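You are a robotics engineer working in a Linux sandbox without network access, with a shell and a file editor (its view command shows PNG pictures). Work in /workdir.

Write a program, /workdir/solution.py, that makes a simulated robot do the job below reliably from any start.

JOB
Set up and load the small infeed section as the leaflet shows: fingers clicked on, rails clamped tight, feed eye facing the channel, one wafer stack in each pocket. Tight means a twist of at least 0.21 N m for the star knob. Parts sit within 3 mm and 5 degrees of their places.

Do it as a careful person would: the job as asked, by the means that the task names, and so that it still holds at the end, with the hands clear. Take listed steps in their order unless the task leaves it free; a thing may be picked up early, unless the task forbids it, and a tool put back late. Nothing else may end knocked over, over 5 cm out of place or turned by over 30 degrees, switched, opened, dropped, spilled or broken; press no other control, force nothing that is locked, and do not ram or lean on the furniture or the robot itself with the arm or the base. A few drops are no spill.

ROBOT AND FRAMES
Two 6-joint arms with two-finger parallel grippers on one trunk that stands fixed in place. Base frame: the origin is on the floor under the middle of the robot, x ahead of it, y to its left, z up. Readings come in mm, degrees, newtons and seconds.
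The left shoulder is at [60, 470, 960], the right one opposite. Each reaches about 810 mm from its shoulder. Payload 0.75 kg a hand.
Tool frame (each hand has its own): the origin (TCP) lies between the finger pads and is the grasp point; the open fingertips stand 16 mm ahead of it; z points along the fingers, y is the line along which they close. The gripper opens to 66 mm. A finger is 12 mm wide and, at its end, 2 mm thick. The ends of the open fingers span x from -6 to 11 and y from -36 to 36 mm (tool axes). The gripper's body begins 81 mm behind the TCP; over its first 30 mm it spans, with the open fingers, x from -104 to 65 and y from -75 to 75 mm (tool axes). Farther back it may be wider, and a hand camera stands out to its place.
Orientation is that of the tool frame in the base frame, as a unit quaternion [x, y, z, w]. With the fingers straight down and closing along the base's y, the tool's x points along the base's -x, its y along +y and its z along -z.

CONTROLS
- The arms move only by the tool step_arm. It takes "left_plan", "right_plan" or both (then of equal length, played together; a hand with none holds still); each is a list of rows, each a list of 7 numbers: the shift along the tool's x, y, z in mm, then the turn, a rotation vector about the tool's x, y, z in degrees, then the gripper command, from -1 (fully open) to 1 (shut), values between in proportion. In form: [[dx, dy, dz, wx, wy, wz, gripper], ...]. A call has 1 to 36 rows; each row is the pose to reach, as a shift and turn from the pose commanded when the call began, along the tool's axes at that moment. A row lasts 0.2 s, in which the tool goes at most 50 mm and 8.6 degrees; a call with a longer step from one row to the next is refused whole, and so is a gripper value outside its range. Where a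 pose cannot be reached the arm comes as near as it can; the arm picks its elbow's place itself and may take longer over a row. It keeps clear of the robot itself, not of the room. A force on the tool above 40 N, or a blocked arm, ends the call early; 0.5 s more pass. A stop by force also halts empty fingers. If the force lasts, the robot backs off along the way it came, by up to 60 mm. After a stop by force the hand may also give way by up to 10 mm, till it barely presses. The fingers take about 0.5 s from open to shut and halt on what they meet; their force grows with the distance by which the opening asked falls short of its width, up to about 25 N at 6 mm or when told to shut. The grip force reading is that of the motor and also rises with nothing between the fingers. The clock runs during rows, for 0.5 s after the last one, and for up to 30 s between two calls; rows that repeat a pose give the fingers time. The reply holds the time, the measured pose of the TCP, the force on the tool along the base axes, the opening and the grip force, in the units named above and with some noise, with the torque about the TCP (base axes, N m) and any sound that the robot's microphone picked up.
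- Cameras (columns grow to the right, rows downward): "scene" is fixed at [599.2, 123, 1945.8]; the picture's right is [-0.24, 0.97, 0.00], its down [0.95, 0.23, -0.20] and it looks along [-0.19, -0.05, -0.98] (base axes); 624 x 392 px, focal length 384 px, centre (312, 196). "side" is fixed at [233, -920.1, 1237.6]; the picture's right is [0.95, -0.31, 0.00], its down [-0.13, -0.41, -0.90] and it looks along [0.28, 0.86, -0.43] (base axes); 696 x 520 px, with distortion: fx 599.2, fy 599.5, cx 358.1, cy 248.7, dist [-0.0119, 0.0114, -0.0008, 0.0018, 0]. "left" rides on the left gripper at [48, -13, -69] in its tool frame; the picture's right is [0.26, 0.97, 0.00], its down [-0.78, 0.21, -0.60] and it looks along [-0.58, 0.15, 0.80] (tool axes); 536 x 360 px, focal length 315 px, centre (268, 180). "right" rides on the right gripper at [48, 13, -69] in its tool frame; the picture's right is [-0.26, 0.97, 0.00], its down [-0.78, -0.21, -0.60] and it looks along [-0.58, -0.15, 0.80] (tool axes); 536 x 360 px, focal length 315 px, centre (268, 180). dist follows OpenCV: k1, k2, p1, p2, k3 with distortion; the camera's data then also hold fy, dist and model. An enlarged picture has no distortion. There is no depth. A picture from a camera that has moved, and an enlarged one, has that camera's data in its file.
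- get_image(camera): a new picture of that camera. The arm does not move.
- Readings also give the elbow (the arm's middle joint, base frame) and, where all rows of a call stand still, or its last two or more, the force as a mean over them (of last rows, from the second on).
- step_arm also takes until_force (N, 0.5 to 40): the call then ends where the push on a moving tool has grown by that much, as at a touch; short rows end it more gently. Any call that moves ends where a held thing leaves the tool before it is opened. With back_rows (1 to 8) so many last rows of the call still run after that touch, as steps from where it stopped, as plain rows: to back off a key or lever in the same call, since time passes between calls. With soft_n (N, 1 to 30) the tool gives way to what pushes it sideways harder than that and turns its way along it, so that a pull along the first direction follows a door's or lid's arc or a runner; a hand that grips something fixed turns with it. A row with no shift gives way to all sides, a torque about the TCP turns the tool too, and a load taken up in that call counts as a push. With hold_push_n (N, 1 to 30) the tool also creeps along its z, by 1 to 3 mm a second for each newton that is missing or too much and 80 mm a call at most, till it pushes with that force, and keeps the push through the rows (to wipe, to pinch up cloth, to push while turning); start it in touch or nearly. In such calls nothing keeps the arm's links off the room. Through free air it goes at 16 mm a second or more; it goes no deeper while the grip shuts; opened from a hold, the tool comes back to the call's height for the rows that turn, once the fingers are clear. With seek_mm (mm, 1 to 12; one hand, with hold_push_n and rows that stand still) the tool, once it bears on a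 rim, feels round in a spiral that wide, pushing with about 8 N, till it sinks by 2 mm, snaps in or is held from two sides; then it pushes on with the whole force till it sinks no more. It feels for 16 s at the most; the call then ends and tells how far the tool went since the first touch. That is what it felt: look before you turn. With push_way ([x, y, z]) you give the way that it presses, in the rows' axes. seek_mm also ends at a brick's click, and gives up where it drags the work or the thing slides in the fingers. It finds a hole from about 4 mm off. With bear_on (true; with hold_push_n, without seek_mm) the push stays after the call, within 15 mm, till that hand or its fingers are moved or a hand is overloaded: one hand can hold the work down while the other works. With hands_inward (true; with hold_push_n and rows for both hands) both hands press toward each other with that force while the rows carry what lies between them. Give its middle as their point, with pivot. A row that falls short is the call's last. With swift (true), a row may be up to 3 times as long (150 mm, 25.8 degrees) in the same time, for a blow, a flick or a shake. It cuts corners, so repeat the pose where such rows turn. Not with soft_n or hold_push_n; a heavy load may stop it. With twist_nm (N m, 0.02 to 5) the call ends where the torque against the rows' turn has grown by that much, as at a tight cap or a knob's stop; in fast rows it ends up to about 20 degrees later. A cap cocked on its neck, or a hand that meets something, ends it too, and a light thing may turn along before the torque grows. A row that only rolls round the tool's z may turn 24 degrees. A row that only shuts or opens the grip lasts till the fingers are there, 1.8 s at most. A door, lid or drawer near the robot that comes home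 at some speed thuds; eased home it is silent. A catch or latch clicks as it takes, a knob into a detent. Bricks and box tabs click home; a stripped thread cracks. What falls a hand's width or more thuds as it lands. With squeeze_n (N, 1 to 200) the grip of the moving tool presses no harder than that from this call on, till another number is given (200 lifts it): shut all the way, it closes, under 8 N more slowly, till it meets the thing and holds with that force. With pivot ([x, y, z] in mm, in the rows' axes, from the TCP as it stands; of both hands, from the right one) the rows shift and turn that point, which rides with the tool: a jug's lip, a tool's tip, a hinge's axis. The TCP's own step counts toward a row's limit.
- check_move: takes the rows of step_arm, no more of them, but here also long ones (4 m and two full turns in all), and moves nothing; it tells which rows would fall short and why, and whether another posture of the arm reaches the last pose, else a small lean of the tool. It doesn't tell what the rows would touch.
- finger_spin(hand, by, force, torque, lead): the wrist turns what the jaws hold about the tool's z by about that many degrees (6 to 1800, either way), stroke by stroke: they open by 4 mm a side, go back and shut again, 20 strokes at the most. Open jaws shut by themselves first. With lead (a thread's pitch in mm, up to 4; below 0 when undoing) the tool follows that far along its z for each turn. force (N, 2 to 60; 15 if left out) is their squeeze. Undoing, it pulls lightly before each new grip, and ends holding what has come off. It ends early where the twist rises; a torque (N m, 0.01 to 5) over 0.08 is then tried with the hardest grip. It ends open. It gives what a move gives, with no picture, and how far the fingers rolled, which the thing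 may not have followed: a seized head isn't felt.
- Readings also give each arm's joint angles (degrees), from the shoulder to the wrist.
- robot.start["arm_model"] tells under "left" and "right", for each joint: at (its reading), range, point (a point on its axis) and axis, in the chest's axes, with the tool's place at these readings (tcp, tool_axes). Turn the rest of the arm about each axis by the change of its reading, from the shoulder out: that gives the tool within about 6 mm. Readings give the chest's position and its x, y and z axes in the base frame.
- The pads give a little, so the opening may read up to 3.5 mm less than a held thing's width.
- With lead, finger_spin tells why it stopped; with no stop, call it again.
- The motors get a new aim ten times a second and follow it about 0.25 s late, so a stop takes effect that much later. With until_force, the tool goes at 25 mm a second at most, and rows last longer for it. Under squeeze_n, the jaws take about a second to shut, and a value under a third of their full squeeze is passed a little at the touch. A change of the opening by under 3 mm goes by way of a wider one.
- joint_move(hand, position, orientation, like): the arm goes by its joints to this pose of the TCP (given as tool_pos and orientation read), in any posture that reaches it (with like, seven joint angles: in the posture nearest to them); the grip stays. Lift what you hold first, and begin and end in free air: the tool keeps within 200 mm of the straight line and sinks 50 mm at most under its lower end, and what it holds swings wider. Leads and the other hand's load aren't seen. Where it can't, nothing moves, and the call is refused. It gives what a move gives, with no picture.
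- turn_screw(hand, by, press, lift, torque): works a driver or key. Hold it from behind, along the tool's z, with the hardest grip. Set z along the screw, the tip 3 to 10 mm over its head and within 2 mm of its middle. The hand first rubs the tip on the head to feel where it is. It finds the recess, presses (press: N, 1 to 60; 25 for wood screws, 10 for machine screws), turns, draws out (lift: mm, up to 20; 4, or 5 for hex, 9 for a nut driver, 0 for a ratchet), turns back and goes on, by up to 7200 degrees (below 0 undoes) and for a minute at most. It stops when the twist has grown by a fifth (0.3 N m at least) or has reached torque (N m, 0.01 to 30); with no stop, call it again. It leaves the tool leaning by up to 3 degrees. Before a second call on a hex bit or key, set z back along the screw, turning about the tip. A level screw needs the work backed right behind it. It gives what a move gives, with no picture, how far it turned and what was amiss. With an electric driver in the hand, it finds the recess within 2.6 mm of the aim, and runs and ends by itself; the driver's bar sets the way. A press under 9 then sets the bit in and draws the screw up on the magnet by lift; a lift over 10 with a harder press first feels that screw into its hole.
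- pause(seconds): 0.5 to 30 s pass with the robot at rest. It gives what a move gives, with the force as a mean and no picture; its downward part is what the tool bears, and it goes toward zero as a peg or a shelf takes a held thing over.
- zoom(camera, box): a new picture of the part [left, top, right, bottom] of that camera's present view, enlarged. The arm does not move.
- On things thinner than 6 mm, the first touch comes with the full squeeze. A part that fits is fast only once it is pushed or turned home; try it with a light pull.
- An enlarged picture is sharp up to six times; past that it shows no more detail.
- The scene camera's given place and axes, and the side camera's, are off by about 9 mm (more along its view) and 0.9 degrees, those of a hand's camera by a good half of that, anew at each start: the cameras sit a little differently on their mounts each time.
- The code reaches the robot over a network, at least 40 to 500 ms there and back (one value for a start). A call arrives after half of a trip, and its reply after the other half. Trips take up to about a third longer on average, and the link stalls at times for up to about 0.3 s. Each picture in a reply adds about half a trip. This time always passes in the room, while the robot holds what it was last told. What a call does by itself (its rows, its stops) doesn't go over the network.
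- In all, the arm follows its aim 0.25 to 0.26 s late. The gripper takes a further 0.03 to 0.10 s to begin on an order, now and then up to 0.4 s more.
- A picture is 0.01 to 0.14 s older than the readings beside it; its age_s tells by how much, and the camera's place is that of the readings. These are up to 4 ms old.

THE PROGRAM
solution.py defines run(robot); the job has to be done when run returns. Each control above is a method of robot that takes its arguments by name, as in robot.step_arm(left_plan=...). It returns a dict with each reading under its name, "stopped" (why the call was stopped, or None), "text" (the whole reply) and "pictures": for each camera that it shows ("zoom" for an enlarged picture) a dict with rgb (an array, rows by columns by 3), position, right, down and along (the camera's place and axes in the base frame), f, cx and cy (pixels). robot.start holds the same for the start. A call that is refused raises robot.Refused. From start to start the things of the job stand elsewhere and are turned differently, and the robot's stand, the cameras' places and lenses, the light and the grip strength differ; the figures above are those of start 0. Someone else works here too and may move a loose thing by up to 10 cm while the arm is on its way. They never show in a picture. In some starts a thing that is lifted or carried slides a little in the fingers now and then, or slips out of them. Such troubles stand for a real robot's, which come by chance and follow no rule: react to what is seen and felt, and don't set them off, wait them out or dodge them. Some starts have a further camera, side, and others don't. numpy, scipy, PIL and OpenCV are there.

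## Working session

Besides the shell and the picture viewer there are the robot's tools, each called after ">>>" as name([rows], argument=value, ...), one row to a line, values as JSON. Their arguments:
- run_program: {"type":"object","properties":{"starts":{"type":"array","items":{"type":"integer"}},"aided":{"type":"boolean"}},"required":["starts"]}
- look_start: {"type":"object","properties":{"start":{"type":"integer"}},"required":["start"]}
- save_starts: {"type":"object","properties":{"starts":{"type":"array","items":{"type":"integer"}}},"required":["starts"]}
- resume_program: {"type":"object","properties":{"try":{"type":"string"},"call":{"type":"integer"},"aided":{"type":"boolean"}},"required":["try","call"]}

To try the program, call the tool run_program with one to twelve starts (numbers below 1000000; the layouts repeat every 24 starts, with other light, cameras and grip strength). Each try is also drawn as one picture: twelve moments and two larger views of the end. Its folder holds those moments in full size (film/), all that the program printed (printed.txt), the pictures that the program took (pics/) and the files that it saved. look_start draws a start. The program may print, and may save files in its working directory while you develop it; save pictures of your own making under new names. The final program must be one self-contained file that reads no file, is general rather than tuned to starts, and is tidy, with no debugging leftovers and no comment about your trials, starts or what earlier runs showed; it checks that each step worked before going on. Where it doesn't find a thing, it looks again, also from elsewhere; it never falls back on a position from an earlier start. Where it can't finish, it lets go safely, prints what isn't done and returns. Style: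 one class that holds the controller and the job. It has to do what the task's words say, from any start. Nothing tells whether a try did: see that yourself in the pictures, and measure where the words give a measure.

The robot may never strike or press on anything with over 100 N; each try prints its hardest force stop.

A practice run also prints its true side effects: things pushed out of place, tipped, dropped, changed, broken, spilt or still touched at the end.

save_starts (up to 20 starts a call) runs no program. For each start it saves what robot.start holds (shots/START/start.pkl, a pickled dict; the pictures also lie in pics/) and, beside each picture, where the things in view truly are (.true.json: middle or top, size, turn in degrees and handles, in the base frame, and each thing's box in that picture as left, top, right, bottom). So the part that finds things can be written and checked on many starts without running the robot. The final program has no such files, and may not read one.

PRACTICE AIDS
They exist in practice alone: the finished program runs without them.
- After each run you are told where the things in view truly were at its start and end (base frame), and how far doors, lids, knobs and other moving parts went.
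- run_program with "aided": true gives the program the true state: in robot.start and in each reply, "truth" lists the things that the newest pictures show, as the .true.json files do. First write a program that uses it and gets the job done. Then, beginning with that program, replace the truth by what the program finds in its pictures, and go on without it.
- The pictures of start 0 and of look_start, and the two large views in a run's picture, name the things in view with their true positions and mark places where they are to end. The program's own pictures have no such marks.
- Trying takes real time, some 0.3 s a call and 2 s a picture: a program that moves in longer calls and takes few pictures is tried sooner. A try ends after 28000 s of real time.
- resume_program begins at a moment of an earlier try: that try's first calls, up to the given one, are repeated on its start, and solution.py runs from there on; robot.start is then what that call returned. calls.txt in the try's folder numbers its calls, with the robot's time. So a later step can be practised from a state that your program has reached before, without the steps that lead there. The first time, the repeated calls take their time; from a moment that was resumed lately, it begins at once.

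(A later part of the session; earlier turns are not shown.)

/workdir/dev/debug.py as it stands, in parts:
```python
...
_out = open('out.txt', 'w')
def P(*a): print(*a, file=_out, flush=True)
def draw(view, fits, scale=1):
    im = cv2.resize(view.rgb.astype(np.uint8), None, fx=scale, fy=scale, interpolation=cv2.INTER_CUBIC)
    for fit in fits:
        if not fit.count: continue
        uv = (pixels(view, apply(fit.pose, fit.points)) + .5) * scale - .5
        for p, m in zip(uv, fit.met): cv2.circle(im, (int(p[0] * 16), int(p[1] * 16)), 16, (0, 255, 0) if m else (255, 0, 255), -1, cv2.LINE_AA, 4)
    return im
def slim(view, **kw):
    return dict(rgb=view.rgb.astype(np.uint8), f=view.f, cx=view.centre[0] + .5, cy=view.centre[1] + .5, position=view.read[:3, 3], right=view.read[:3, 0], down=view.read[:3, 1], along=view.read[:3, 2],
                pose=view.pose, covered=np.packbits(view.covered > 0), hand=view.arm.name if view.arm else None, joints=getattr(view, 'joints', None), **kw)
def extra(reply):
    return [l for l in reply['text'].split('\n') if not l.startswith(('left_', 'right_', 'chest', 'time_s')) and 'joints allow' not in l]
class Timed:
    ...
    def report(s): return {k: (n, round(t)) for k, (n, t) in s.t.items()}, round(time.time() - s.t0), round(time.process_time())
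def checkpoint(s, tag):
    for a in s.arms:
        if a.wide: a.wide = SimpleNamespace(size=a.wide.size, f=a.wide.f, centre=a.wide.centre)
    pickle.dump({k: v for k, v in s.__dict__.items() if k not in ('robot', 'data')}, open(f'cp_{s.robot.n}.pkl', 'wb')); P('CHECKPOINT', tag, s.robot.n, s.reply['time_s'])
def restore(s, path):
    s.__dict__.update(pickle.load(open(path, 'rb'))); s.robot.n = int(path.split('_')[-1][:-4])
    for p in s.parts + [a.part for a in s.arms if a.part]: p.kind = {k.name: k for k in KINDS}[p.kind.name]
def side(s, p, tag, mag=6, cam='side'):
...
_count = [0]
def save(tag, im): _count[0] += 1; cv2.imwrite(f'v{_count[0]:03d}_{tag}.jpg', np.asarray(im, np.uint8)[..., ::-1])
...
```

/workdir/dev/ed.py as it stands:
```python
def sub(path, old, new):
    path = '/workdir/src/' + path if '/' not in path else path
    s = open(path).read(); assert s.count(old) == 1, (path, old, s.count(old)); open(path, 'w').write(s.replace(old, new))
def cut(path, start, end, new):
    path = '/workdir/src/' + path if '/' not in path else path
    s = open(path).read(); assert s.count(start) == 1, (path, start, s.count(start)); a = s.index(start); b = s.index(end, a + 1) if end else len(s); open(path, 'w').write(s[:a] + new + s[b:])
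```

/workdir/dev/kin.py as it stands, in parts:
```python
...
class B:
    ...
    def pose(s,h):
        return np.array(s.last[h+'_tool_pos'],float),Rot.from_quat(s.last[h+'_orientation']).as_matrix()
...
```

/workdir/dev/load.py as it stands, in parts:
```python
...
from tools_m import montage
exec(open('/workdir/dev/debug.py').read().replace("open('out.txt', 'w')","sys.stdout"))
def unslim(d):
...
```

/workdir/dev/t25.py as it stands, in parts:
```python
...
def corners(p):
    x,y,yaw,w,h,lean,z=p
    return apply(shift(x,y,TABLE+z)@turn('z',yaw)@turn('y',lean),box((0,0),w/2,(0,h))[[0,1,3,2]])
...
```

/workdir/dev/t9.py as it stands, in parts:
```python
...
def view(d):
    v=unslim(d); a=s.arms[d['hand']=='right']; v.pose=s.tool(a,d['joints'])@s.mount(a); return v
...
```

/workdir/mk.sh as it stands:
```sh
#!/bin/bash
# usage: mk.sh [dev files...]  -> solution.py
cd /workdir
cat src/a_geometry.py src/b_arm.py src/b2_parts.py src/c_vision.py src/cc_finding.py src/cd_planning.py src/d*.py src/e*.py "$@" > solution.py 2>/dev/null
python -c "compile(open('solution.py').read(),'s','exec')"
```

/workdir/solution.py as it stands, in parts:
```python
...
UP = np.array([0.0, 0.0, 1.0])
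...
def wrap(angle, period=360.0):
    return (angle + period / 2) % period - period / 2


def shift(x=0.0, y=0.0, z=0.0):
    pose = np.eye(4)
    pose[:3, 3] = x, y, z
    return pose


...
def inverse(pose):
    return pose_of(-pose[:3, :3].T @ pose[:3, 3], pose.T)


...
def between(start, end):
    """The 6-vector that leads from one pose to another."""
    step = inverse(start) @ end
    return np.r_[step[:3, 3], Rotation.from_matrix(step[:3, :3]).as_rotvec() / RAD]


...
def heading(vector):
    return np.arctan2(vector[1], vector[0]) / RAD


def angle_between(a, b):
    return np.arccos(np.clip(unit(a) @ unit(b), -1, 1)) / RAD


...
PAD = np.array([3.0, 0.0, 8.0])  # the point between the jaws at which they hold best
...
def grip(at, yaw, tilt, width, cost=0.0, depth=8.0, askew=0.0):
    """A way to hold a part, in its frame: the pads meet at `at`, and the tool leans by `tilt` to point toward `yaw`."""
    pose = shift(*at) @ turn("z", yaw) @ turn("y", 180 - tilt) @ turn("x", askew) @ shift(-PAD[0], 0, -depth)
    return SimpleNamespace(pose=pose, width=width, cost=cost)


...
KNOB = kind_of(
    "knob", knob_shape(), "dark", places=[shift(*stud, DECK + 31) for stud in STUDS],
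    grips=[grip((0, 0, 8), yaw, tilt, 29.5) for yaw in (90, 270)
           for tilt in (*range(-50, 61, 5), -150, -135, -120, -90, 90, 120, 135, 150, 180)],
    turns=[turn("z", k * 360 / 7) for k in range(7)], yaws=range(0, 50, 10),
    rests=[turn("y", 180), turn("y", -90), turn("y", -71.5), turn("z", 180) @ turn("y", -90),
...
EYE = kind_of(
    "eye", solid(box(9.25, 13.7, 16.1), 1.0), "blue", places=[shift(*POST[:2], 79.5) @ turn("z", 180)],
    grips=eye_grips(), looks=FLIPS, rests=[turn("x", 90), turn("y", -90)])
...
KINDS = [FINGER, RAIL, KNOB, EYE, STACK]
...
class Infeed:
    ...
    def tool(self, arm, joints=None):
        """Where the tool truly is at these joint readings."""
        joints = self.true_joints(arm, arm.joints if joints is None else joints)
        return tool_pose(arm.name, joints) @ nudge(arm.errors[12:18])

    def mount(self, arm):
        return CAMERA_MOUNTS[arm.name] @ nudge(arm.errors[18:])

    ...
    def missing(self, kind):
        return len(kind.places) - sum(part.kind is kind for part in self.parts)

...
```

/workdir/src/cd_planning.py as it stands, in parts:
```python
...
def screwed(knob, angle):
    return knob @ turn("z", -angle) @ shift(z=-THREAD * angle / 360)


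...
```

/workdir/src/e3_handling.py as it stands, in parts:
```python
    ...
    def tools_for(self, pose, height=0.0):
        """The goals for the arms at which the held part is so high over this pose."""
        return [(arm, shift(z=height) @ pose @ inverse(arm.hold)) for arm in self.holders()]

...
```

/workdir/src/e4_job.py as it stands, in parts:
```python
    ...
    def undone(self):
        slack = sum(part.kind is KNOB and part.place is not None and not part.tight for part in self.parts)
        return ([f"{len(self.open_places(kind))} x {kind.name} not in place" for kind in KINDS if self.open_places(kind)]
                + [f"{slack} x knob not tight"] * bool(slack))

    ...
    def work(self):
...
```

```bash
cd /workdir && cat > dev/log.py <<'EOF'

_last = {}
_judge, _search = judge, search
def judge(view, kind, fresh, fit, screens):
    _judge(view, kind, fresh, fit, screens); _last.setdefault('fits', []).append(fit); _last['view'] = view; return fit
def search(view, *a, **k):
    fit = _search(view, *a, **k); _last.setdefault('found', []).append(fit); _last['found'] = _last['found'][-4:]; _last['sview'] = view; return fit
def print(*a, **k):
    import builtins
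    builtins.print(*a, **k) if 'file' in k else P('#### PRINT', *a)
def pstr(T): return '%s yaw %.1f tilt %.1f' % (T[:3, 3].round(1), heading(T[:, 0]), angle_between(T[:3, 2], UP))
def tstr(T): return 'tilt %.0f head %.0f' % (angle_between(T[:3, 2], -UP), heading(-T[:, 0]))
def vs_truth(s, kind, T):
    ts = [t for t in s.robot.truth or [] if kind.name in t['name']]
    if not ts: return ''
    t = min(ts, key=lambda t: np.linalg.norm(t['centre'] - T[:3, 3])); d = T[:3, 3] - t['centre']
    return '' if np.linalg.norm(d) > 40 else 'TRUE d %s %.1f t%s' % (d.round(1), wrap(heading(T[:, 0]) - t['yaw'], 360 / 7 if kind is KNOB else 180), t['tilt'])
class Logged(Infeed):
    data = []; keep = False
    def t(s): return '[%d %.0f]' % (s.robot.n, s.reply['time_s'])
    def note(s, reply):
        super().note(reply)
        if reply is not s.robot.start and extra(reply): P('   !', s.t(), [x[:150] for x in extra(reply)])
    def locate(s, arm, part, *a):
        _last['fits'] = []; before = part.pose; was = part.seen; ok = super().locate(arm, part, *a); fit = max(_last['fits'], key=lambda f: f.merit); v = _last['view']
        save(part.kind.name + ('' if part.place is None else '_pl') + ('' if ok else '_no'), draw(v, [fit])); s.data.append(slim(v, what='zoom', kind=part.kind.name, guess=before, ok=ok, n=_count[0], hue=v.hue, seen=was, place=part.place, fallen=part.fallen, bed=s.bed, parts=[(p.kind.name, p.pose) for p in s.parts if p is not part]))
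        P('   locate v%03d' % _count[0], arm.name[0], part.kind.name, ok, 'merit %.2f sup %.2f n %d' % (fit.merit, fit.support, fit.count), pstr(part.pose), 'moved', (part.pose - before)[:3, 3].round(1), vs_truth(s, part.kind, part.pose), part.votes if part.kind is EYE else '',
          '' if part.place is None else 'OFF ' + pstr(inverse(s.bed @ part.kind.places[part.place]) @ part.pose)); return ok
    def scan(s, view, *a):
        t = time.process_time(); s.data.append(slim(view, what='wide', hue=view.hue, n=_count[0] + 1, bed=s.bed, parts=[(p.kind.name, p.pose) for p in s.parts])); save('wide', view.rgb); n = _count[0]; super().scan(view, *a)
        P('  scan v%03d' % n, s.t(), view.arm.name, view.pose[:3, 3].round(), 'missing', [s.missing(k) for k in KINDS], 'cpu %.1f' % (time.process_time() - t))
    def route(s, part, place):
        g = super().route(part, place); P(' ROUTE', s.t(), part.kind.name, part.pose[:3, 3].round(), g.arm.name, tstr(part.pose @ g.grip.pose), 'w %.1f' % g.grip.width, '->', g.place, g.goal[:3, 3].round(), tstr(g.goal @ g.grip.pose), np.array(g.costs)); return g
    def take(s, part, choices):
        try: super().take(part, choices)
        finally: P('  take', s.t(), [(a.opening, s.reply[a.name + '_gripper_force'], between(part.pose @ g.pose, s.tool(a)).round(1)) for a, g in choices])
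    def sight_held(s, arm):
        H = arm.hold; _last['found'] = []
        try: super().sight_held(arm)
        finally:
            v = _last['sview']; save('held', draw(v, _last['found'][:1])); s.data.append(slim(v, what='held', kind=arm.part.kind.name, n=_count[0], hold=H, mount=s.mount(arm), opening=arm.opening, hue=v.hue))
            P('   held v%03d' % _count[0], arm.opening, *['%.2f %s' % (f.support, between(shift(*PAD), s.mount(arm) @ f.pose @ inverse(H) @ shift(*PAD)).round(1)) for f in _last['found']], vs_truth(s, arm.part.kind, s.tool(arm) @ arm.hold))
    def sight_bed(s, view):
        a = view.arm; T0 = inverse(s.bed) @ s.tool(a); ok = super().sight_bed(view)
        if a.part:
            f = _last['found'][-1]; save('bed', draw(view, [f])); P('   bed v%03d' % _count[0], ok, '%.2f %d' % (f.support, f.count), 'local', (inverse(f.pose) @ inverse(s.mount(a)) - T0)[:3, 3], 'learnt', (inverse(s.bed) @ s.tool(a) - T0)[:3, 3])
        return ok
    def off(s, goal): return [((s.tool(a) - T)[:3, 3].round(1), s.reply[a.name + '_force'][2]) for a, T in s.tools_for(goal)]
    def lower(s, goal, *a):
        b = s.off(goal); ok = super().lower(goal, *a); P('  lower', s.t(), ok, *b, '->', *s.off(goal)); return ok
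    def click(s, goal):
        n = s.robot.n; ok = super().click(goal); P('  click', s.t(), ok, s.robot.n - n, *s.off(goal)); return ok
    def swing(s, arm, knob, start, end, pace, **o):
        r = super().swing(arm, knob, start, end, pace, **o)
        if o: P('   swing', s.t(), '%.0f..%.0f -> %.0f pace %.1f z %.1f' % (start, end, r, pace, knob[2, 3] - s.bed[2, 3]), (s.tool(arm) - screwed(knob, r) @ arm.grip.pose)[:3, 3].round(1), arm.opening, s.reply[arm.name + '_gripper_force'], s.reply[arm.name + '_torque'][2])
        return r
    def advance(s):
        checkpoint(s, s.undone()); super().advance()
    def prepare(s):
        super().prepare(); P('bed', s.t(), pstr(s.bed), 'leaflet', s.leaflet.corners[0][:2].mean(0) - s.bed[:3, 3], [a.errors[:6] for a in s.arms])
    def dump(s):
        pickle.dump(dict(data=s.data, bed=s.bed, leaflet=s.leaflet, errors=[a.errors for a in s.arms], parts=[(p.kind.name, p.pose) for p in s.parts]), open('data.pkl', 'wb')); P(s.robot.report(), s.t())
EOF
python - <<'EOF'
exec(open('/workdir/dev/ed.py').read())
sub('/workdir/dev/debug.py', "def P(*a): print(", "import builtins\ndef P(*a): builtins.print(")
sub('/workdir/dev/debug.py', "    for p in s.parts + [a", "    s.__dict__.setdefault('lost', [])\n    for p in s.parts + [a")
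EOF
cat > dev/r.py <<'EOF'
class Short(Logged):
    def open_places(s, kind): return [p for p in super().open_places(kind) if p < dict(finger=2, rail=2, knob=1, eye=1, stack=2)[kind.name]]
    def advance(s):
        s.count = getattr(s, 'count', 0) + 1
        if s.count > 15: raise Exception('enough')
        super().advance()
def run(robot):
    s = Short(Timed(robot)); P(time.strftime('%X'))
    try: s.prepare(); s.work()
    except Exception: P(traceback.format_exc())
    s.dump(); P(time.strftime('%X'), s.undone())
EOF
./mk.sh dev/debug.py dev/log.py dev/r.py; python -m pyflakes solution.py 2>&1 | head; df -h /workdir | tail -1
```

```text
python3.13: No module named pyflakes
/dev/vda        252G  2.4G   79G   3% /
```

>>> run_program(starts=[1,7,15], aided=true)

```text
start 1: the program ran to its end; ended at 1112 s after 455 calls; force stops 1, the hardest at 40 N; side effects: none; picture: runs/021_start1/film.png
truly, at the start (base frame, mm): short guide rail middle [301.0, -14.0, 749.0], turned -91.0 degrees; short guide rail middle [370.0, -16.0, 749.0], turned -90.0 degrees; small wafer stack middle [306.0, -524.0, 764.0], turned 66.0 degrees; small wafer stack middle [496.0, -342.0, 764.0], turned 104.0 degrees; small wafer stack middle [633.0, -380.0, 764.0], turned 158.0 degrees; small wafer stack middle [633.0, -135.0, 764.0], turned -68.0 degrees; small wafer stack middle [411.0, -540.0, 764.0], turned 174.0 degrees; small wafer stack middle [390.0, -396.0, 764.0], turned -9.0 degrees; pusher finger middle [672.0, 379.0, 764.0], turned -78.0 degrees; pusher finger middle [609.0, 334.0, 764.0], turned 101.0 degrees; pusher finger middle [508.0, 286.0, 764.0], turned 22.0 degrees; pusher finger middle [579.0, 380.0, 764.0], turned -4.0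 degrees; pusher finger middle [317.0, 399.0, 764.0], turned 8.0 degrees; pusher finger middle [369.0, 392.0, 764.0], turned -72.0 degrees; pusher finger middle [448.0, 393.0, 764.0], turned 75.0 degrees; star knob middle [492.0, 331.0, 753.0], turned -83.0 degrees
truly, at the end (base frame, mm): short guide rail middle [552.0, -20.0, 795.0], turned -90.0 degrees; short guide rail middle [458.0, -20.0, 795.0], turned -90.0 degrees; small wafer stack middle [505.0, 20.0, 808.0], turned 90.0 degrees; small wafer stack middle [505.0, -60.0, 809.0], turned -90.0 degrees; small wafer stack middle [633.0, -380.0, 764.0], turned 158.0 degrees; small wafer stack middle [633.0, -135.0, 764.0], turned -68.0 degrees; small wafer stack middle [411.0, -540.0, 764.0], turned 174.0 degrees; small wafer stack middle [390.0, -396.0, 764.0], turned -9.0 degrees; pusher finger middle [672.0, 379.0, 764.0], turned -78.0 degrees; pusher finger middle [609.0, 334.0, 764.0], turned 101.0 degrees; pusher finger middle [508.0, 286.0, 764.0], turned 22.0 degrees; pusher finger middle [579.0, 380.0, 764.0], turned -4.0 degrees; pusher finger middle [505.0, -98.0, 797.0], turned -90.0 degrees; pusher finger middle [369.0, 392.0, 764.0], turned -72.0 degrees; pusher finger middle [505.0, -20.0, 795.0], turned 90.0 degrees; star knob middle [492.0, 331.0, 753.0], turned -83.0 degrees

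start 7: the program ran to its end; ended at 1181 s after 465 calls; force stops 1, the hardest at 40 N; side effects: none; picture: runs/021_start7/film.png
truly, at the start (base frame, mm): short guide rail middle [353.0, -16.0, 749.0], turned -90.0 degrees; short guide rail middle [409.0, 26.0, 749.0], turned -90.0 degrees; small wafer stack middle [543.0, -322.0, 764.0], turned -49.0 degrees; small wafer stack middle [636.0, -399.0, 764.0], turned 65.0 degrees; small wafer stack middle [407.0, -483.0, 764.0], turned -117.0 degrees; small wafer stack middle [447.0, -401.0, 764.0], turned -162.0 degrees; small wafer stack middle [685.0, -63.0, 764.0], turned -72.0 degrees; small wafer stack middle [318.0, -405.0, 764.0], turned 74.0 degrees; pusher finger middle [534.0, 343.0, 764.0], turned -146.0 degrees; pusher finger middle [628.0, 336.0, 764.0], turned -93.0 degrees; pusher finger middle [368.0, 479.0, 764.0], turned -166.0 degrees; pusher finger middle [331.0, 364.0, 764.0], turned -19.0 degrees; pusher finger middle [395.0, 373.0, 764.0], turned 60.0 degrees; pusher finger middle [418.0, 553.0, 764.0], turned -40.0 degrees; pusher finger middle [484.0, 392.0, 764.0], turned -117.0 degrees; star knob middle [728.0, 316.0, 753.0], turned -53.0 degrees
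truly, at the end (base frame, mm): short guide rail middle [601.0, 30.0, 795.0], turned -90.0 degrees; short guide rail middle [509.0, 30.0, 795.0], turned -90.0 degrees; small wafer stack middle [555.0, -8.0, 808.0], turned 90.0 degrees; small wafer stack middle [636.0, -399.0, 764.0], turned 65.0 degrees; small wafer stack middle [407.0, -483.0, 764.0], turned -117.0 degrees; small wafer stack middle [447.0, -401.0, 764.0], turned -162.0 degrees; small wafer stack middle [524.0, -440.0, 764.0], turned -106.0 degrees; small wafer stack middle [555.0, 69.0, 808.0], turned -90.0 degrees; pusher finger middle [534.0, 343.0, 764.0], turned -146.0 degrees; pusher finger middle [628.0, 336.0, 764.0], turned -93.0 degrees; pusher finger middle [368.0, 479.0, 764.0], turned -166.0 degrees; pusher finger middle [555.0, -48.0, 795.0], turned 91.0 degrees; pusher finger middle [395.0, 373.0, 764.0], turned 60.0 degrees; pusher finger middle [555.0, 30.0, 795.0], turned 90.0 degrees; pusher finger middle [484.0, 392.0, 764.0], turned -117.0 degrees; star knob middle [728.0, 316.0, 753.0], turned -53.0 degrees

start 15: the program ran to its end; ended at 815 s after 384 calls; force stops 0; side effects: none; picture: runs/021_start15/film.png
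truly, at the start (base frame, mm): short guide rail middle [282.0, -28.0, 749.0], turned -86.0 degrees; short guide rail middle [373.0, -71.0, 749.0], turned -91.0 degrees; small wafer stack middle [400.0, -420.0, 764.0], turned 167.0 degrees; small wafer stack middle [626.0, -391.0, 764.0], turned -18.0 degrees; small wafer stack middle [318.0, -373.0, 764.0], turned -125.0 degrees; small wafer stack middle [650.0, -307.0, 764.0], turned 57.0 degrees; small wafer stack middle [484.0, -339.0, 764.0], turned -38.0 degrees; small wafer stack middle [296.0, -499.0, 764.0], turned 92.0 degrees; pusher finger middle [316.0, 388.0, 764.0], turned -145.0 degrees; pusher finger middle [483.0, 362.0, 764.0], turned 168.0 degrees; pusher finger middle [529.0, 372.0, 764.0], turned -170.0 degrees; pusher finger middle [316.0, 304.0, 764.0], turned 3.0 degrees; pusher finger middle [714.0, 490.0, 764.0], turned 115.0 degrees; pusher finger middle [524.0, 328.0, 764.0], turned -104.0 degrees; pusher finger middle [649.0, 80.0, 764.0], turned -67.0 degrees; star knob middle [572.0, 445.0, 753.0], turned -178.0 degrees
truly, at the end (base frame, mm): short guide rail middle [551.0, 30.0, 795.0], turned -90.0 degrees; short guide rail middle [459.0, 29.0, 795.0], turned -90.0 degrees; small wafer stack middle [400.0, -420.0, 764.0], turned 167.0 degrees; small wafer stack middle [626.0, -391.0, 764.0], turned -18.0 degrees; small wafer stack middle [318.0, -373.0, 764.0], turned -125.0 degrees; small wafer stack middle [650.0, -307.0, 764.0], turned 57.0 degrees; small wafer stack middle [505.0, -9.0, 809.0], turned 90.0 degrees; small wafer stack middle [505.0, 70.0, 808.0], turned 90.0 degrees; pusher finger middle [505.0, -48.0, 795.0], turned -90.0 degrees; pusher finger middle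 [483.0, 362.0, 764.0], turned 168.0 degrees; pusher finger middle [529.0, 372.0, 764.0], turned -170.0 degrees; pusher finger middle [505.0, 30.0, 795.0], turned 90.0 degrees; pusher finger middle [714.0, 490.0, 764.0], turned 115.0 degrees; pusher finger middle [524.0, 328.0, 764.0], turned -104.0 degrees; pusher finger middle [649.0, 80.0, 764.0], turned -67.0 degrees; star knob middle [572.0, 445.0, 753.0], turned -178.0 degrees
```

```bash
cd /workdir && ls runs | tail -8 && wc -l src/*.py dev/log.py dev/debug.py dev/r.py && cat runs/021_start1/out.txt | cut -c1-220 | head -150
```

```text
018_start1
018_start12
018_start15
019_start0
020_start0
021_start1
021_start15
021_start7
   180 src/a_geometry.py
   135 src/b2_parts.py
   108 src/b_arm.py
   188 src/c_vision.py
   162 src/cc_finding.py
   112 src/cd_planning.py
   295 src/d_control.py
   186 src/e1_survey.py
    98 src/e2_choosing.py
   208 src/e3_handling.py
   115 src/e4_job.py
    62 dev/log.py
    46 dev/debug.py
    11 dev/r.py
  1906 total
16:30:52
   locate v002 r stack True merit 0.90 sup 0.91 n 105 [ 304.7 -524.7  764.4] yaw 64.4 tilt 0.0 moved [ 1.3  0.3 -0.1] TRUE d [-1.3 -0.7  0.4] -1.6 t0  
   locate v003 r stack True merit 0.93 sup 0.94 n 173 [ 389.9 -395.9  764.5] yaw 172.6 tilt 0.0 moved [ 0.5 -0.9  0.1] TRUE d [-0.1  0.1  0.5] 1.6 t0  
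   locate v004 r stack True merit 0.86 sup 0.87 n 173 [ 497.6 -341.9  764.5] yaw 105.7 tilt 0.0 moved [ 0.1  1.1 -0. ] TRUE d [1.6 0.1 0.5] 1.7 t0  
   locate v005 r stack True merit 0.83 sup 0.87 n 179 [ 635.7 -381.1  764.4] yaw 155.9 tilt 0.0 moved [-1.7 -0.1 -0.1] TRUE d [ 2.7 -1.1  0.4] -2.1 t0  
   locate v006 r finger False merit 0.32 sup 0.56 n 316 [ 363.4 -259.   764.9] yaw 0.0 tilt 0.0 moved [0. 0. 0.]   
   locate v007 r finger False merit 0.12 sup 0.45 n 293 [ 437.4 -531.   764.9] yaw 135.0 tilt 0.0 moved [0. 0. 0.]   
  scan v001 [55 162] right [ 290. -265. 1064.] missing [7, 2, 4, 1, 2] cpu 4.7
   locate v009 r rail True merit 0.82 sup 0.82 n 163 [301.6 -13.6 749.4] yaw 89.3 tilt 0.0 moved [ 1.1  0.4 -0.1] TRUE d [0.6 0.4 0.4] 0.3 t0  
   locate v010 r rail True merit 0.99 sup 0.99 n 163 [370.2 -16.  749.4] yaw 89.6 tilt 0.0 moved [-0.3 -2.  -0.2] TRUE d [ 0.2 -0.   0.4] -0.4 t0  
   locate v011 r eye True merit 0.84 sup 0.84 n 330 [408.9 314.9 756.8] yaw 91.0 tilt 0.1 moved [-0.5 -0.1  0.2]  [ 0.   0.  -0.6 -0.6] 
   locate v012 r knob True merit 0.84 sup 0.87 n 165 [271.8 298.5 753.3] yaw 41.0 tilt 0.0 moved [ 0.3 -0.4 -0.2]   
   locate v013 r knob True merit 0.85 sup 0.88 n 251 [492.1 332.  753.5] yaw 19.6 tilt 0.1 moved [0.6 1.  0. ] TRUE d [0.1 1.  0.5] -0.2 t0  
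   locate v014 r knob True merit 0.85 sup 0.87 n 225 [634.7 133.3 753.7] yaw 17.6 tilt 0.1 moved [1.3 0.3 0.2]   
   locate v015 r finger False merit 0.08 sup 0.37 n 329 [221.4 -11.  764.9] yaw 135.0 tilt 0.0 moved [0. 0. 0.]   
   locate v016 r finger False merit 0.05 sup 0.33 n 310 [219.4  21.  764.9] yaw 90.0 tilt 0.0 moved [0. 0. 0.]   
   locate v017 r finger True merit 0.92 sup 0.92 n 369 [317.4 398.6 764.8] yaw 6.8 tilt 0.1 moved [-0.  -0.4 -0.1] TRUE d [ 0.4 -0.4  0.8] -1.2 t0  
   locate v018 r finger True merit 0.85 sup 0.85 n 307 [370.2 391.5 764.9] yaw 107.6 tilt 0.1 moved [ 0.7  0.5 -0. ] TRUE d [ 1.2 -0.5  0.9] -0.4 t0  
   locate v019 r finger True merit 0.94 sup 0.94 n 188 [448.6 392.8 764.8] yaw 74.7 tilt 0.0 moved [-0.8 -0.2 -0.1] TRUE d [ 0.6 -0.2  0.8] -0.3 t0  
   locate v020 r finger True merit 0.83 sup 0.83 n 271 [508.9 285.7 764.9] yaw 23.1 tilt 0.1 moved [-0.5 -1.3  0. ] TRUE d [ 0.9 -0.3  0.9] 1.1 t0  
   locate v021 r finger False merit -0.41 sup 0.06 n 120 [525.4 313.  764.9] yaw 60.0 tilt 0.0 moved [0. 0. 0.] TRUE d [17.4 27.   0.9] 38.0 t0  
  scan v008 [70 177] right [ 264.  -69. 1059.] missing [3, 0, 1, 0, 2] cpu 6.8
   locate v023 l knob True merit 0.88 sup 0.90 n 230 [484.7 454.9 753.5] yaw 4.9 tilt 0.0 moved [ 1.2 -0.   0. ]   
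   locate v024 l finger True merit 0.94 sup 0.94 n 365 [578.9 379.5 764.9] yaw -4.5 tilt 0.0 moved [-0.5  0.5 -0. ] TRUE d [-0.1 -0.5  0.9] -0.5 t0  
   locate v025 l finger True merit 0.90 sup 0.90 n 379 [609.7 334.  764.9] yaw 100.0 tilt 0.0 moved [ 0.2  1.  -0. ] TRUE d [ 0.7 -0.   0.9] -1.0 t0  
   locate v026 l finger True merit 0.91 sup 0.91 n 381 [672.6 379.  764.8] yaw 101.9 tilt 0.0 moved [-0.9  0.  -0.1] TRUE d [0.6 0.  0.8] -0.1 t0  
  scan v022 [77 202] left [ 275.  397. 1064.] missing [0, 0, 0, 0, 2] cpu 2.3
   locate v028 l stack True merit 0.84 sup 0.89 n 150 [ 632.8 -132.2  764.4] yaw 109.1 tilt 0.0 moved [-0.6  0.9 -0.1] TRUE d [-0.2  2.8  0.4] -2.9 t0  
  scan v027 [80 215] left [ 556.  226. 1046.] missing [0, 0, 0, 0, 1] cpu 0.8
  scan v029 [82 221] left [ 579.  482. 1061.] missing [0, 0, 0, 0, 1] cpu 0.1
  scan v030 [84 226] left [ 379.  183. 1064.] missing [0, 0, 0, 0, 1] cpu 0.3
   locate v032 r stack True merit 0.93 sup 0.93 n 177 [ 412.  -538.6  764.5] yaw -3.8 tilt 0.0 moved [-1.4  0.4  0. ] TRUE d [1.  1.4 0.5] 2.2 t0  
  scan v031 [88 237] right [ 256. -421. 1057.] missing [0, 0, 0, 0, 0] cpu 0.8
bed [88 237] [505.6 -19.1 740.5] yaw -0.0 tilt 0.0 leaflet [187.72 -24.38  -0.25] [array([-0.03,  0.09, -0.29, -0.15,  0.37,  3.59]), array([-0.29,  0.09, -0.23,  0.92,  0.43, -0.67])]
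CHECKPOINT ['2 x finger not in place', '2 x rail not in place', '1 x knob not in place', '1 x eye not in place', '2 x stack not in place'] 88 236.8
 ROUTE [88 237] finger [449. 393. 765.] left tilt 40 head 75 w 15.0 -> 0 [506. -19. 796.] tilt 40 head 90 [0.25 1.41]
   locate v033 l finger True merit 0.78 sup 0.79 n 338 [448.8 393.6 764.8] yaw 75.0 tilt 0.1 moved [0.2 0.8 0. ] TRUE d [0.8 0.6 0.8] 0.0 t0  
  take [95 261] [(13.9, 32.5, array([ 0.2, -0.1,  0.5, -0.1,  0.1,  0.2]))]
   held v034 13.9 0.85 [ 0.2 -0.  -0.9 -0.1  1.2  0.1] 0.84 [ 0.6 -0.2 -1.5 -0.3  1.4  0.1] TRUE d [1.4 1.1 0. ] -0.5 t0
   bed v035 True 0.91 228 local [-0.66 -0.41  0.2 ] learnt [-0.38 -0.18  0.08]
  lower [104 281] True (array([ 1.2,  0.2, 19.5]), -1.6) -> (array([ 0.5, -0. ,  2.2]), -4.7)
   ! [106 284] ['heard: snap']
  click [106 284] True 2 (array([ 0.8, -0. ,  0.7]), 4.3)
   locate v036 l finger True merit 0.73 sup 0.73 n 342 [505.8 -19.5 795.5] yaw 90.2 tilt 0.1 moved [ 0.1 -0.2 -0.1] TRUE d [0.8 0.5 0.5] 0.2 t0  OFF [-0.2 -0.1 -0.1] yaw 0.2 tilt 0.1
CHECKPOINT ['1 x finger not in place', '2 x rail not in place', '1 x knob not in place', '1 x eye not in place', '2 x stack not in place'] 110 291.5
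 ROUTE [110 292] finger [317. 399. 765.] left tilt 5 head 7 w 15.0 -> None [464.  41. 810.] tilt 5 head -45 [0.02 0.03]
   locate v037 l finger True merit 0.78 sup 0.79 n 350 [317.3 399.5 764.9] yaw 8.3 tilt 0.1 moved [-0.1  0.9  0. ] TRUE d [0.3 0.5 0.9] 0.3 t0  
  take [118 314] [(13.9, 33.3, array([ 0. , -0.4, -0.1, -0.1, -0.1, -0.2]))]
  lower [121 326] True (array([-0.7, -0.7, 11.6]), -4.7) -> (array([ 1.2, -0.8,  0.1]), -1.0)
 ROUTE [123 330] finger [464.  41. 810.] right tilt 25 head 45 w 10.0 -> 1 [506. -97. 796.] tilt 25 head -0 [0.03 0.58]
   locate v038 r finger True merit 0.90 sup 0.90 n 382 [464.5  40.1 810.8] yaw -45.9 tilt 0.1 moved [ 0.8 -0.7  0.3] TRUE d [0.5 1.1 0.8] -0.9 t0  
  take [129 352] [(8.8, 33.3, array([ 0.3,  0.5, -0.9, -0.1,  0.1,  0.1]))]
   held v039 8.8 0.87 [ 0.2  0.1  0.2  0.4 -0.5  0.2] 0.86 [-0.9 -0.2  0.6 -0.2  1.6  0.2] TRUE d [0.  0.3 0.2] -0.5 t0
   bed v040 True 0.94 177 local [ 0.21  0.13 -0.25] learnt [ 0.06  0.04 -0.05]
  lower [138 370] True (array([-1.7, -0.8, 18.1]), -3.5) -> (array([-0.2,  0.1,  5.2]), -0.3)
   ! [140 373] ['heard: snap']
  click [140 373] True 2 (array([-0.5, -0.1,  0.4]), 7.0)
   locate v041 r finger True merit 0.83 sup 0.83 n 263 [505.4 -97.1 796. ] yaw -90.8 tilt 0.1 moved [-0.2  0.3  0.3] TRUE d [0.4 0.9 1. ] -0.8 t0  OFF [0.3 0.2 0.3] yaw 179.2 tilt 0.1
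CHECKPOINT ['2 x rail not in place', '1 x knob not in place', '1 x eye not in place', '2 x stack not in place'] 144 381.2
   locate v042 l rail True merit 0.92 sup 0.92 n 182 [302.4 -13.2 749.3] yaw 89.4 tilt 0.0 moved [ 0.8  0.4 -0.2] TRUE d [1.4 0.8 0.3] 0.4 t0  
   locate v043 r rail True merit 0.99 sup 0.99 n 110 [301.8 -12.9 749.3] yaw 89.4 tilt 0.1 moved [-0.6  0.3  0.1] TRUE d [0.8 1.1 0.3] 0.4 t0  
  take [161 425] [(39.6, 33.4, array([-1.1,  2. , -1.3,  0. , -0.2, -0. ])), (39.6, 33.1, array([ 0.2, -0.5, -0.2,  0.1,  0. ,  0. ]))]
   held v044 39.6 0.91 [ 0.6  0.1 -0.1  0.1  1.  -0.1] 0.85 [ 0.7  0.2 -0.5  0.7  1.3  0. ] TRUE d [ 0.2  0.6 -3.2] -0.2 t0
   bed v045 True 0.88 120 local [-0.16  0.18 -0.41] learnt [-0.09  0.11 -0.11]
   held v046 39.6 0.91 [-0.  -0.1 -0.2 -0.  -0.3  0. ] 0.92 [ 0.1 -0.1 -0.2 -0.2 -0.3  0. ] TRUE d [ 0.4 -0.3  1.2] -0.1 t0
   bed v047 True 0.91 101 local [-0.04  0.29 -0.58] learnt [ 0.    0.1  -0.14]
  lower [175 457] True (array([-0.3, -0.4, 30.7]), -5.6) (array([-0.1,  0.3, 33.7]), -3.5) -> (array([0.1, 0. , 1.5]), -1.0) (array([-0.1,  0.3,  0.5]), -3.3)
   locate v048 l rail True merit 0.76 sup 0.76 n 146 [552.  -19.8 795.1] yaw 89.9 tilt 0.0 moved [-0.2 -0.4 -0.2] TRUE d [0.  0.2 0.1] -0.1 t0  OFF [-0.4  0.2 -0.2] yaw -0.1 tilt 0.0
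   locate v049 r rail True merit 0.86 sup 0.86 n 101 [552.3 -19.4 795.1] yaw 89.9 tilt 0.0 moved [0.3 0.3 0.1] TRUE d [0.3 0.6 0.1] -0.1 t0  OFF [-0.  -0.1 -0.1] yaw -0.0 tilt 0.0
CHECKPOINT ['1 x rail not in place', '1 x knob not in place', '1 x eye not in place', '2 x stack not in place'] 181 467.0
   locate v050 l rail True merit 0.89 sup 0.89 n 110 [370.8 -16.2 749.3] yaw 89.7 tilt 0.0 moved [ 0.6 -0.2 -0. ] TRUE d [ 0.8 -0.2  0.3] -0.3 t0  
   locate v051 r rail True merit 0.98 sup 0.98 n 110 [370.6 -15.4 749.3] yaw 89.6 tilt 0.0 moved [-0.3  0.7 -0. ] TRUE d [0.6 0.6 0.3] -0.4 t0  
  take [201 521] [(39.6, 32.7, array([-1. , -0.8, -0.8, -0.1, -0.1, -0.1])), (39.6, 33.6, array([ 0.3,  0.1, -0.2,  0.1,  0. ,  0. ]))]
   held v052 39.6 0.84 [ 1.3  0.2  0.2 -0.3  0.1 -0.1] 0.82 [ 1.8  0.1 -0.1  0.3 -0.1  0. ] TRUE d [ 0.4  0.7 -0.3] 0.0 t0
   bed v053 True 0.95 91 local [-0.17 -0.18 -0.06] learnt [-0.05 -0.04 -0.01]
   held v054 39.6 0.87 [-0.  -0.2 -0.4  0.1 -0.1 -0.2] 0.87 [ 0.1 -0.1 -0.5 -0.1 -0.1 -0.2] TRUE d [0.3 0.4 0.6] 0.0 t0
   bed v055 True 1.00 71 local [-0.11  0.35 -0.22] learnt [-0.06  0.08 -0.09]
  lower [213 546] True (array([-0.7, -0.6, 31.8]), -3.9) (array([-0.6, -0.4, 31.6]), -4.2) -> (array([-0.2, -0.4,  0.6]), 2.4) (array([ 0.1, -0.5,  0.3]), -0.7)
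   locate v056 l rail True merit 0.76 sup 0.76 n 101 [459.3 -19.6 795.3] yaw 90.0 tilt 0.0 moved [-0.1 -0.3 -0. ] TRUE d [1.3 0.4 0.3] -0.0 t0  OFF [-0.3  0.1 -0. ] yaw -0.0 tilt 0.0
   locate v057 r rail True merit 0.83 sup 0.83 n 101 [459.2 -19.9 795.3] yaw 90.0 tilt 0.0 moved [-0.1 -0.3  0. ] TRUE d [1.2 0.1 0.3] 0.0 t0  OFF [-0.6  0.1  0. ] yaw 0.1 tilt 0.0
CHECKPOINT ['1 x knob not in place', '1 x eye not in place', '2 x stack not in place'] 219 555.6
 ROUTE [219 556] knob [485. 455. 754.] left tilt 0 head -8 w 29.5 -> 0 [552. 137. 817.] tilt 0 head 129 [0.18 0.81]
   locate v058 l knob True merit 0.86 sup 0.86 n 192 [484.8 455.1 753.7] yaw -98.3 tilt 0.0 moved [0.1 0.2 0.2]   
  take [226 577] [(28.6, 33.0, array([-0.4, -0.5, -0.6,  0.1,  0. ,  0. ]))]
   held v059 28.6 0.84 [-0.1  0.6 -1.   0.   0.1  0.1] 0.87 [ 0.1  0.5 -1.2 -0.8 -3.  -0.3] 
   bed v060 True 0.74 280 local [ 0.33 -0.05 -0.19] learnt [ 0.13 -0.05 -0.07]
  lower [234 597] True (array([-0.5,  0.7, 16.1]), -3.0) -> (array([ 0.2, -0.1,  8.3]), 6.5)
   swing [235 601] 0..77 -> 77 pace 7.0 z 84.0 [ 0.5 -0.4  0.8] 28.6 32.8 0.04
   locate v061 l knob True merit 0.86 sup 0.86 n 205 [552.2 136.7 825. ] yaw -38.6 tilt 0.1 moved [-0.1 -0.1  0.6]   OFF [-0.1 -0.1  7.7] yaw -38.5 tilt 0.1
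CHECKPOINT ['1 x eye not in place', '2 x stack not in place', '1 x knob not tight'] 239 607.2
   locate v062 l knob True merit 0.94 sup 0.94 n 196 [551.9 137.  825.5] yaw 12.8 tilt 0.1 moved [-0.3  0.3  0.5]   OFF [-0.4  0.2  8.2] yaw 12.8 tilt 0.1
   swing [246 627] 0..309 -> 309 pace 20.0 z 84.8 [ 0.5 -0.4 -0. ] 28.8 16.1 0.06
   swing [250 640] 0..309 -> 309 pace 20.0 z 83.7 [ 0.2 -0.6 -1.5] 29.0 16.2 0.09
   swing [254 652] 0..309 -> 309 pace 20.0 z 82.7 [-0.2 -0.5  1.8] 29.0 16.1 0.03
   swing [258 664] 0..309 -> 309 pace 20.0 z 81.6 [ 0.6 -0.4 -0.2] 29.0 15.9 0.02
   swing [262 676] 0..309 -> 309 pace 20.0 z 80.5 [ 0.3 -0.6 -0.5] 29.0 16.0 0.06
   swing [266 689] 0..309 -> 309 pace 20.0 z 79.5 [ 1.1 -0.4  0.8] 29.0 16.4 0.05
   ! [270 701] ['stopped in row 15 (left hand): the torque grew by the amount asked; the commanded pose is now the measured one']
   swing [271 702] 0..309 -> 257 pace 20.0 z 78.4 [-1.9 -2.9  1. ] 29.3 16.7 0.11
   ! [275 713] ['stops so far: 1, the hardest at 40 N', 'stopped in row 17 (left hand): the force on the tool passed its limit at 40 N (the readings are from after the stop); the commanded pose is now the me']
   ! [276 714] ['stops so far: 1, the hardest at 40 N']
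   swing [276 714] 257..309 -> 294 pace 2.5 z 78.4 [-0.   0.6 -0.8] 28.8 33.4 0.05
   ! [277 716] ['stops so far: 1, the hardest at 40 N']
   ! [278 718] ['stops so far: 1, the hardest at 40 N']
   ! [279 720] ['stops so far: 1, the hardest at 40 N']
   ! [280 721] ['stops so far: 1, the hardest at 40 N', 'stopped in row 3 (left hand): the torque grew by the amount asked; the commanded pose is now the measured one']
   ! [281 722] ['stops so far: 1, the hardest at 40 N']
   swing [281 722] 268..309 -> 269 pace 2.5 z 78.3 [-0.5 -0.5 -0.2] 29.0 32.1 0.03
   ! [282 724] ['stops so far: 1, the hardest at 40 N']
   ! [283 727] ['stops so far: 1, the hardest at 40 N']
   ! [284 729] ['stops so far: 1, the hardest at 40 N']
   locate v063 l knob True merit 0.80 sup 0.90 n 194 [552.2 137.1 818.2] yaw 61.3 tilt 0.1 moved [-0.1  0.3  0.2]   OFF [-0.1  0.3  1. ] yaw 61.3 tilt 0.1
CHECKPOINT ['1 x eye not in place', '2 x stack not in place'] 285 729.1
 ROUTE [285 729] eye [409. 315. 757.] left tilt 10 head -89 w 27.4 -> None [366.  51. 757.] tilt 10 head 15 [0.09 0.09]
   ! [286 742] ['stops so far: 1, the hardest at 40 N']
   locate v064 l eye True merit 0.78 sup 0.89 n 263 [409.6 316.5 756.6] yaw 90.4 tilt 0.1 moved [ 0.6  1.6 -0.2]  [ 0.   0.  -0.6 -0.6] 
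   ! [288 746] ['stops so far: 1, the hardest at 40 N']
   ! [289 749] ['stops so far: 1, the hardest at 40 N']
   ! [290 751] ['stops so far: 1, the hardest at 40 N']
  take [290 751] [(26.8, 32.7, array([-0.3,  0.3, -0.8,  0.1, -0.1, -0.1]))]
   ! [291 757] ['stops so far: 1, the hardest at 40 N']
   ! [292 759] ['stops so far: 1, the hardest at 40 N']
   ! [293 761] ['stops so far: 1, the hardest at 40 N']
  lower [293 761] True (array([-0.1,  0.2, 13.1]), -1.0) -> (array([-0.3,  0.2, -1.1]), -1.7)
   ! [294 763] ['stops so far: 1, the hardest at 40 N']
   ! [295 766] ['stops so far: 1, the hardest at 40 N']
 ROUTE [295 766] eye [366.  51. 757.] right tilt 40 head 15 w 27.4 -> 0 [592. -58. 820.] tilt 40 head -0 [0.54 1.16]
   ! [296 772] ['stops so far: 1, the hardest at 40 N']
   ! [297 779] ['stops so far: 1, the hardest at 40 N']
   locate v065 r eye True merit 0.98 sup 0.98 n 328 [363.8  51.6 756.5] yaw -166.0 tilt 0.2 moved [-2.   0.8 -0.3]  [ 1.4 -0.6 -0.6 -0.6] 
   ! [299 783] ['stops so far: 1, the hardest at 40 N']
   ! [300 786] ['stops so far: 1, the hardest at 40 N']
   ! [301 788] ['stops so far: 1, the hardest at 40 N']
   ! [302 789] ['stops so far: 1, the hardest at 40 N']
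   ! [303 791] ['stops so far: 1, the hardest at 40 N']
  take [303 791] [(26.8, 33.2, array([ 0.4,  0.7, -0.6, -0.1, -0.1, -0.1]))]
   ! [304 795] ['stops so far: 1, the hardest at 40 N']
   held v066 26.8 0.92 [0.3 0.2 0.  0.5 1.8 0.6] 0.95 [0.3 0.2 0.1 1.3 2.1 0.9] 
   bed v067 True 0.88 111 local [-0.25 -0.17  0.55] learnt [-0.01 -0.12  0.21]
   ! [307 799] ['stops so far: 1, the hardest at 40 N']
   ! [308 801] ['stops so far: 1, the hardest at 40 N']
   ! [309 803] ['stops so far: 1, the hardest at 40 N']
   ! [310 805] ['stops so far: 1, the hardest at 40 N']
   ! [311 807] ['stops so far: 1, the hardest at 40 N']
  lower [311 807] False (array([ 0.4,  0.6, 15.9]), -1.2) -> (array([-0.1,  0.3,  7.8]), -1.2)
   ! [312 809] ['stops so far: 1, the hardest at 40 N']
   held v068 26.8 0.95 [-0.  -0.   0.   0.8  0.3  0.4] 0.96 [-0.  -0.1  0.1  0.9  0.3  0.4] 
   bed v069 True 0.81 94 local [-0.23  0.01  0.24] learnt [-0.04 -0.01  0.06]
   ! [315 813] ['stops so far: 1, the hardest at 40 N']
   ! [316 815] ['stops so far: 1, the hardest at 40 N']
```

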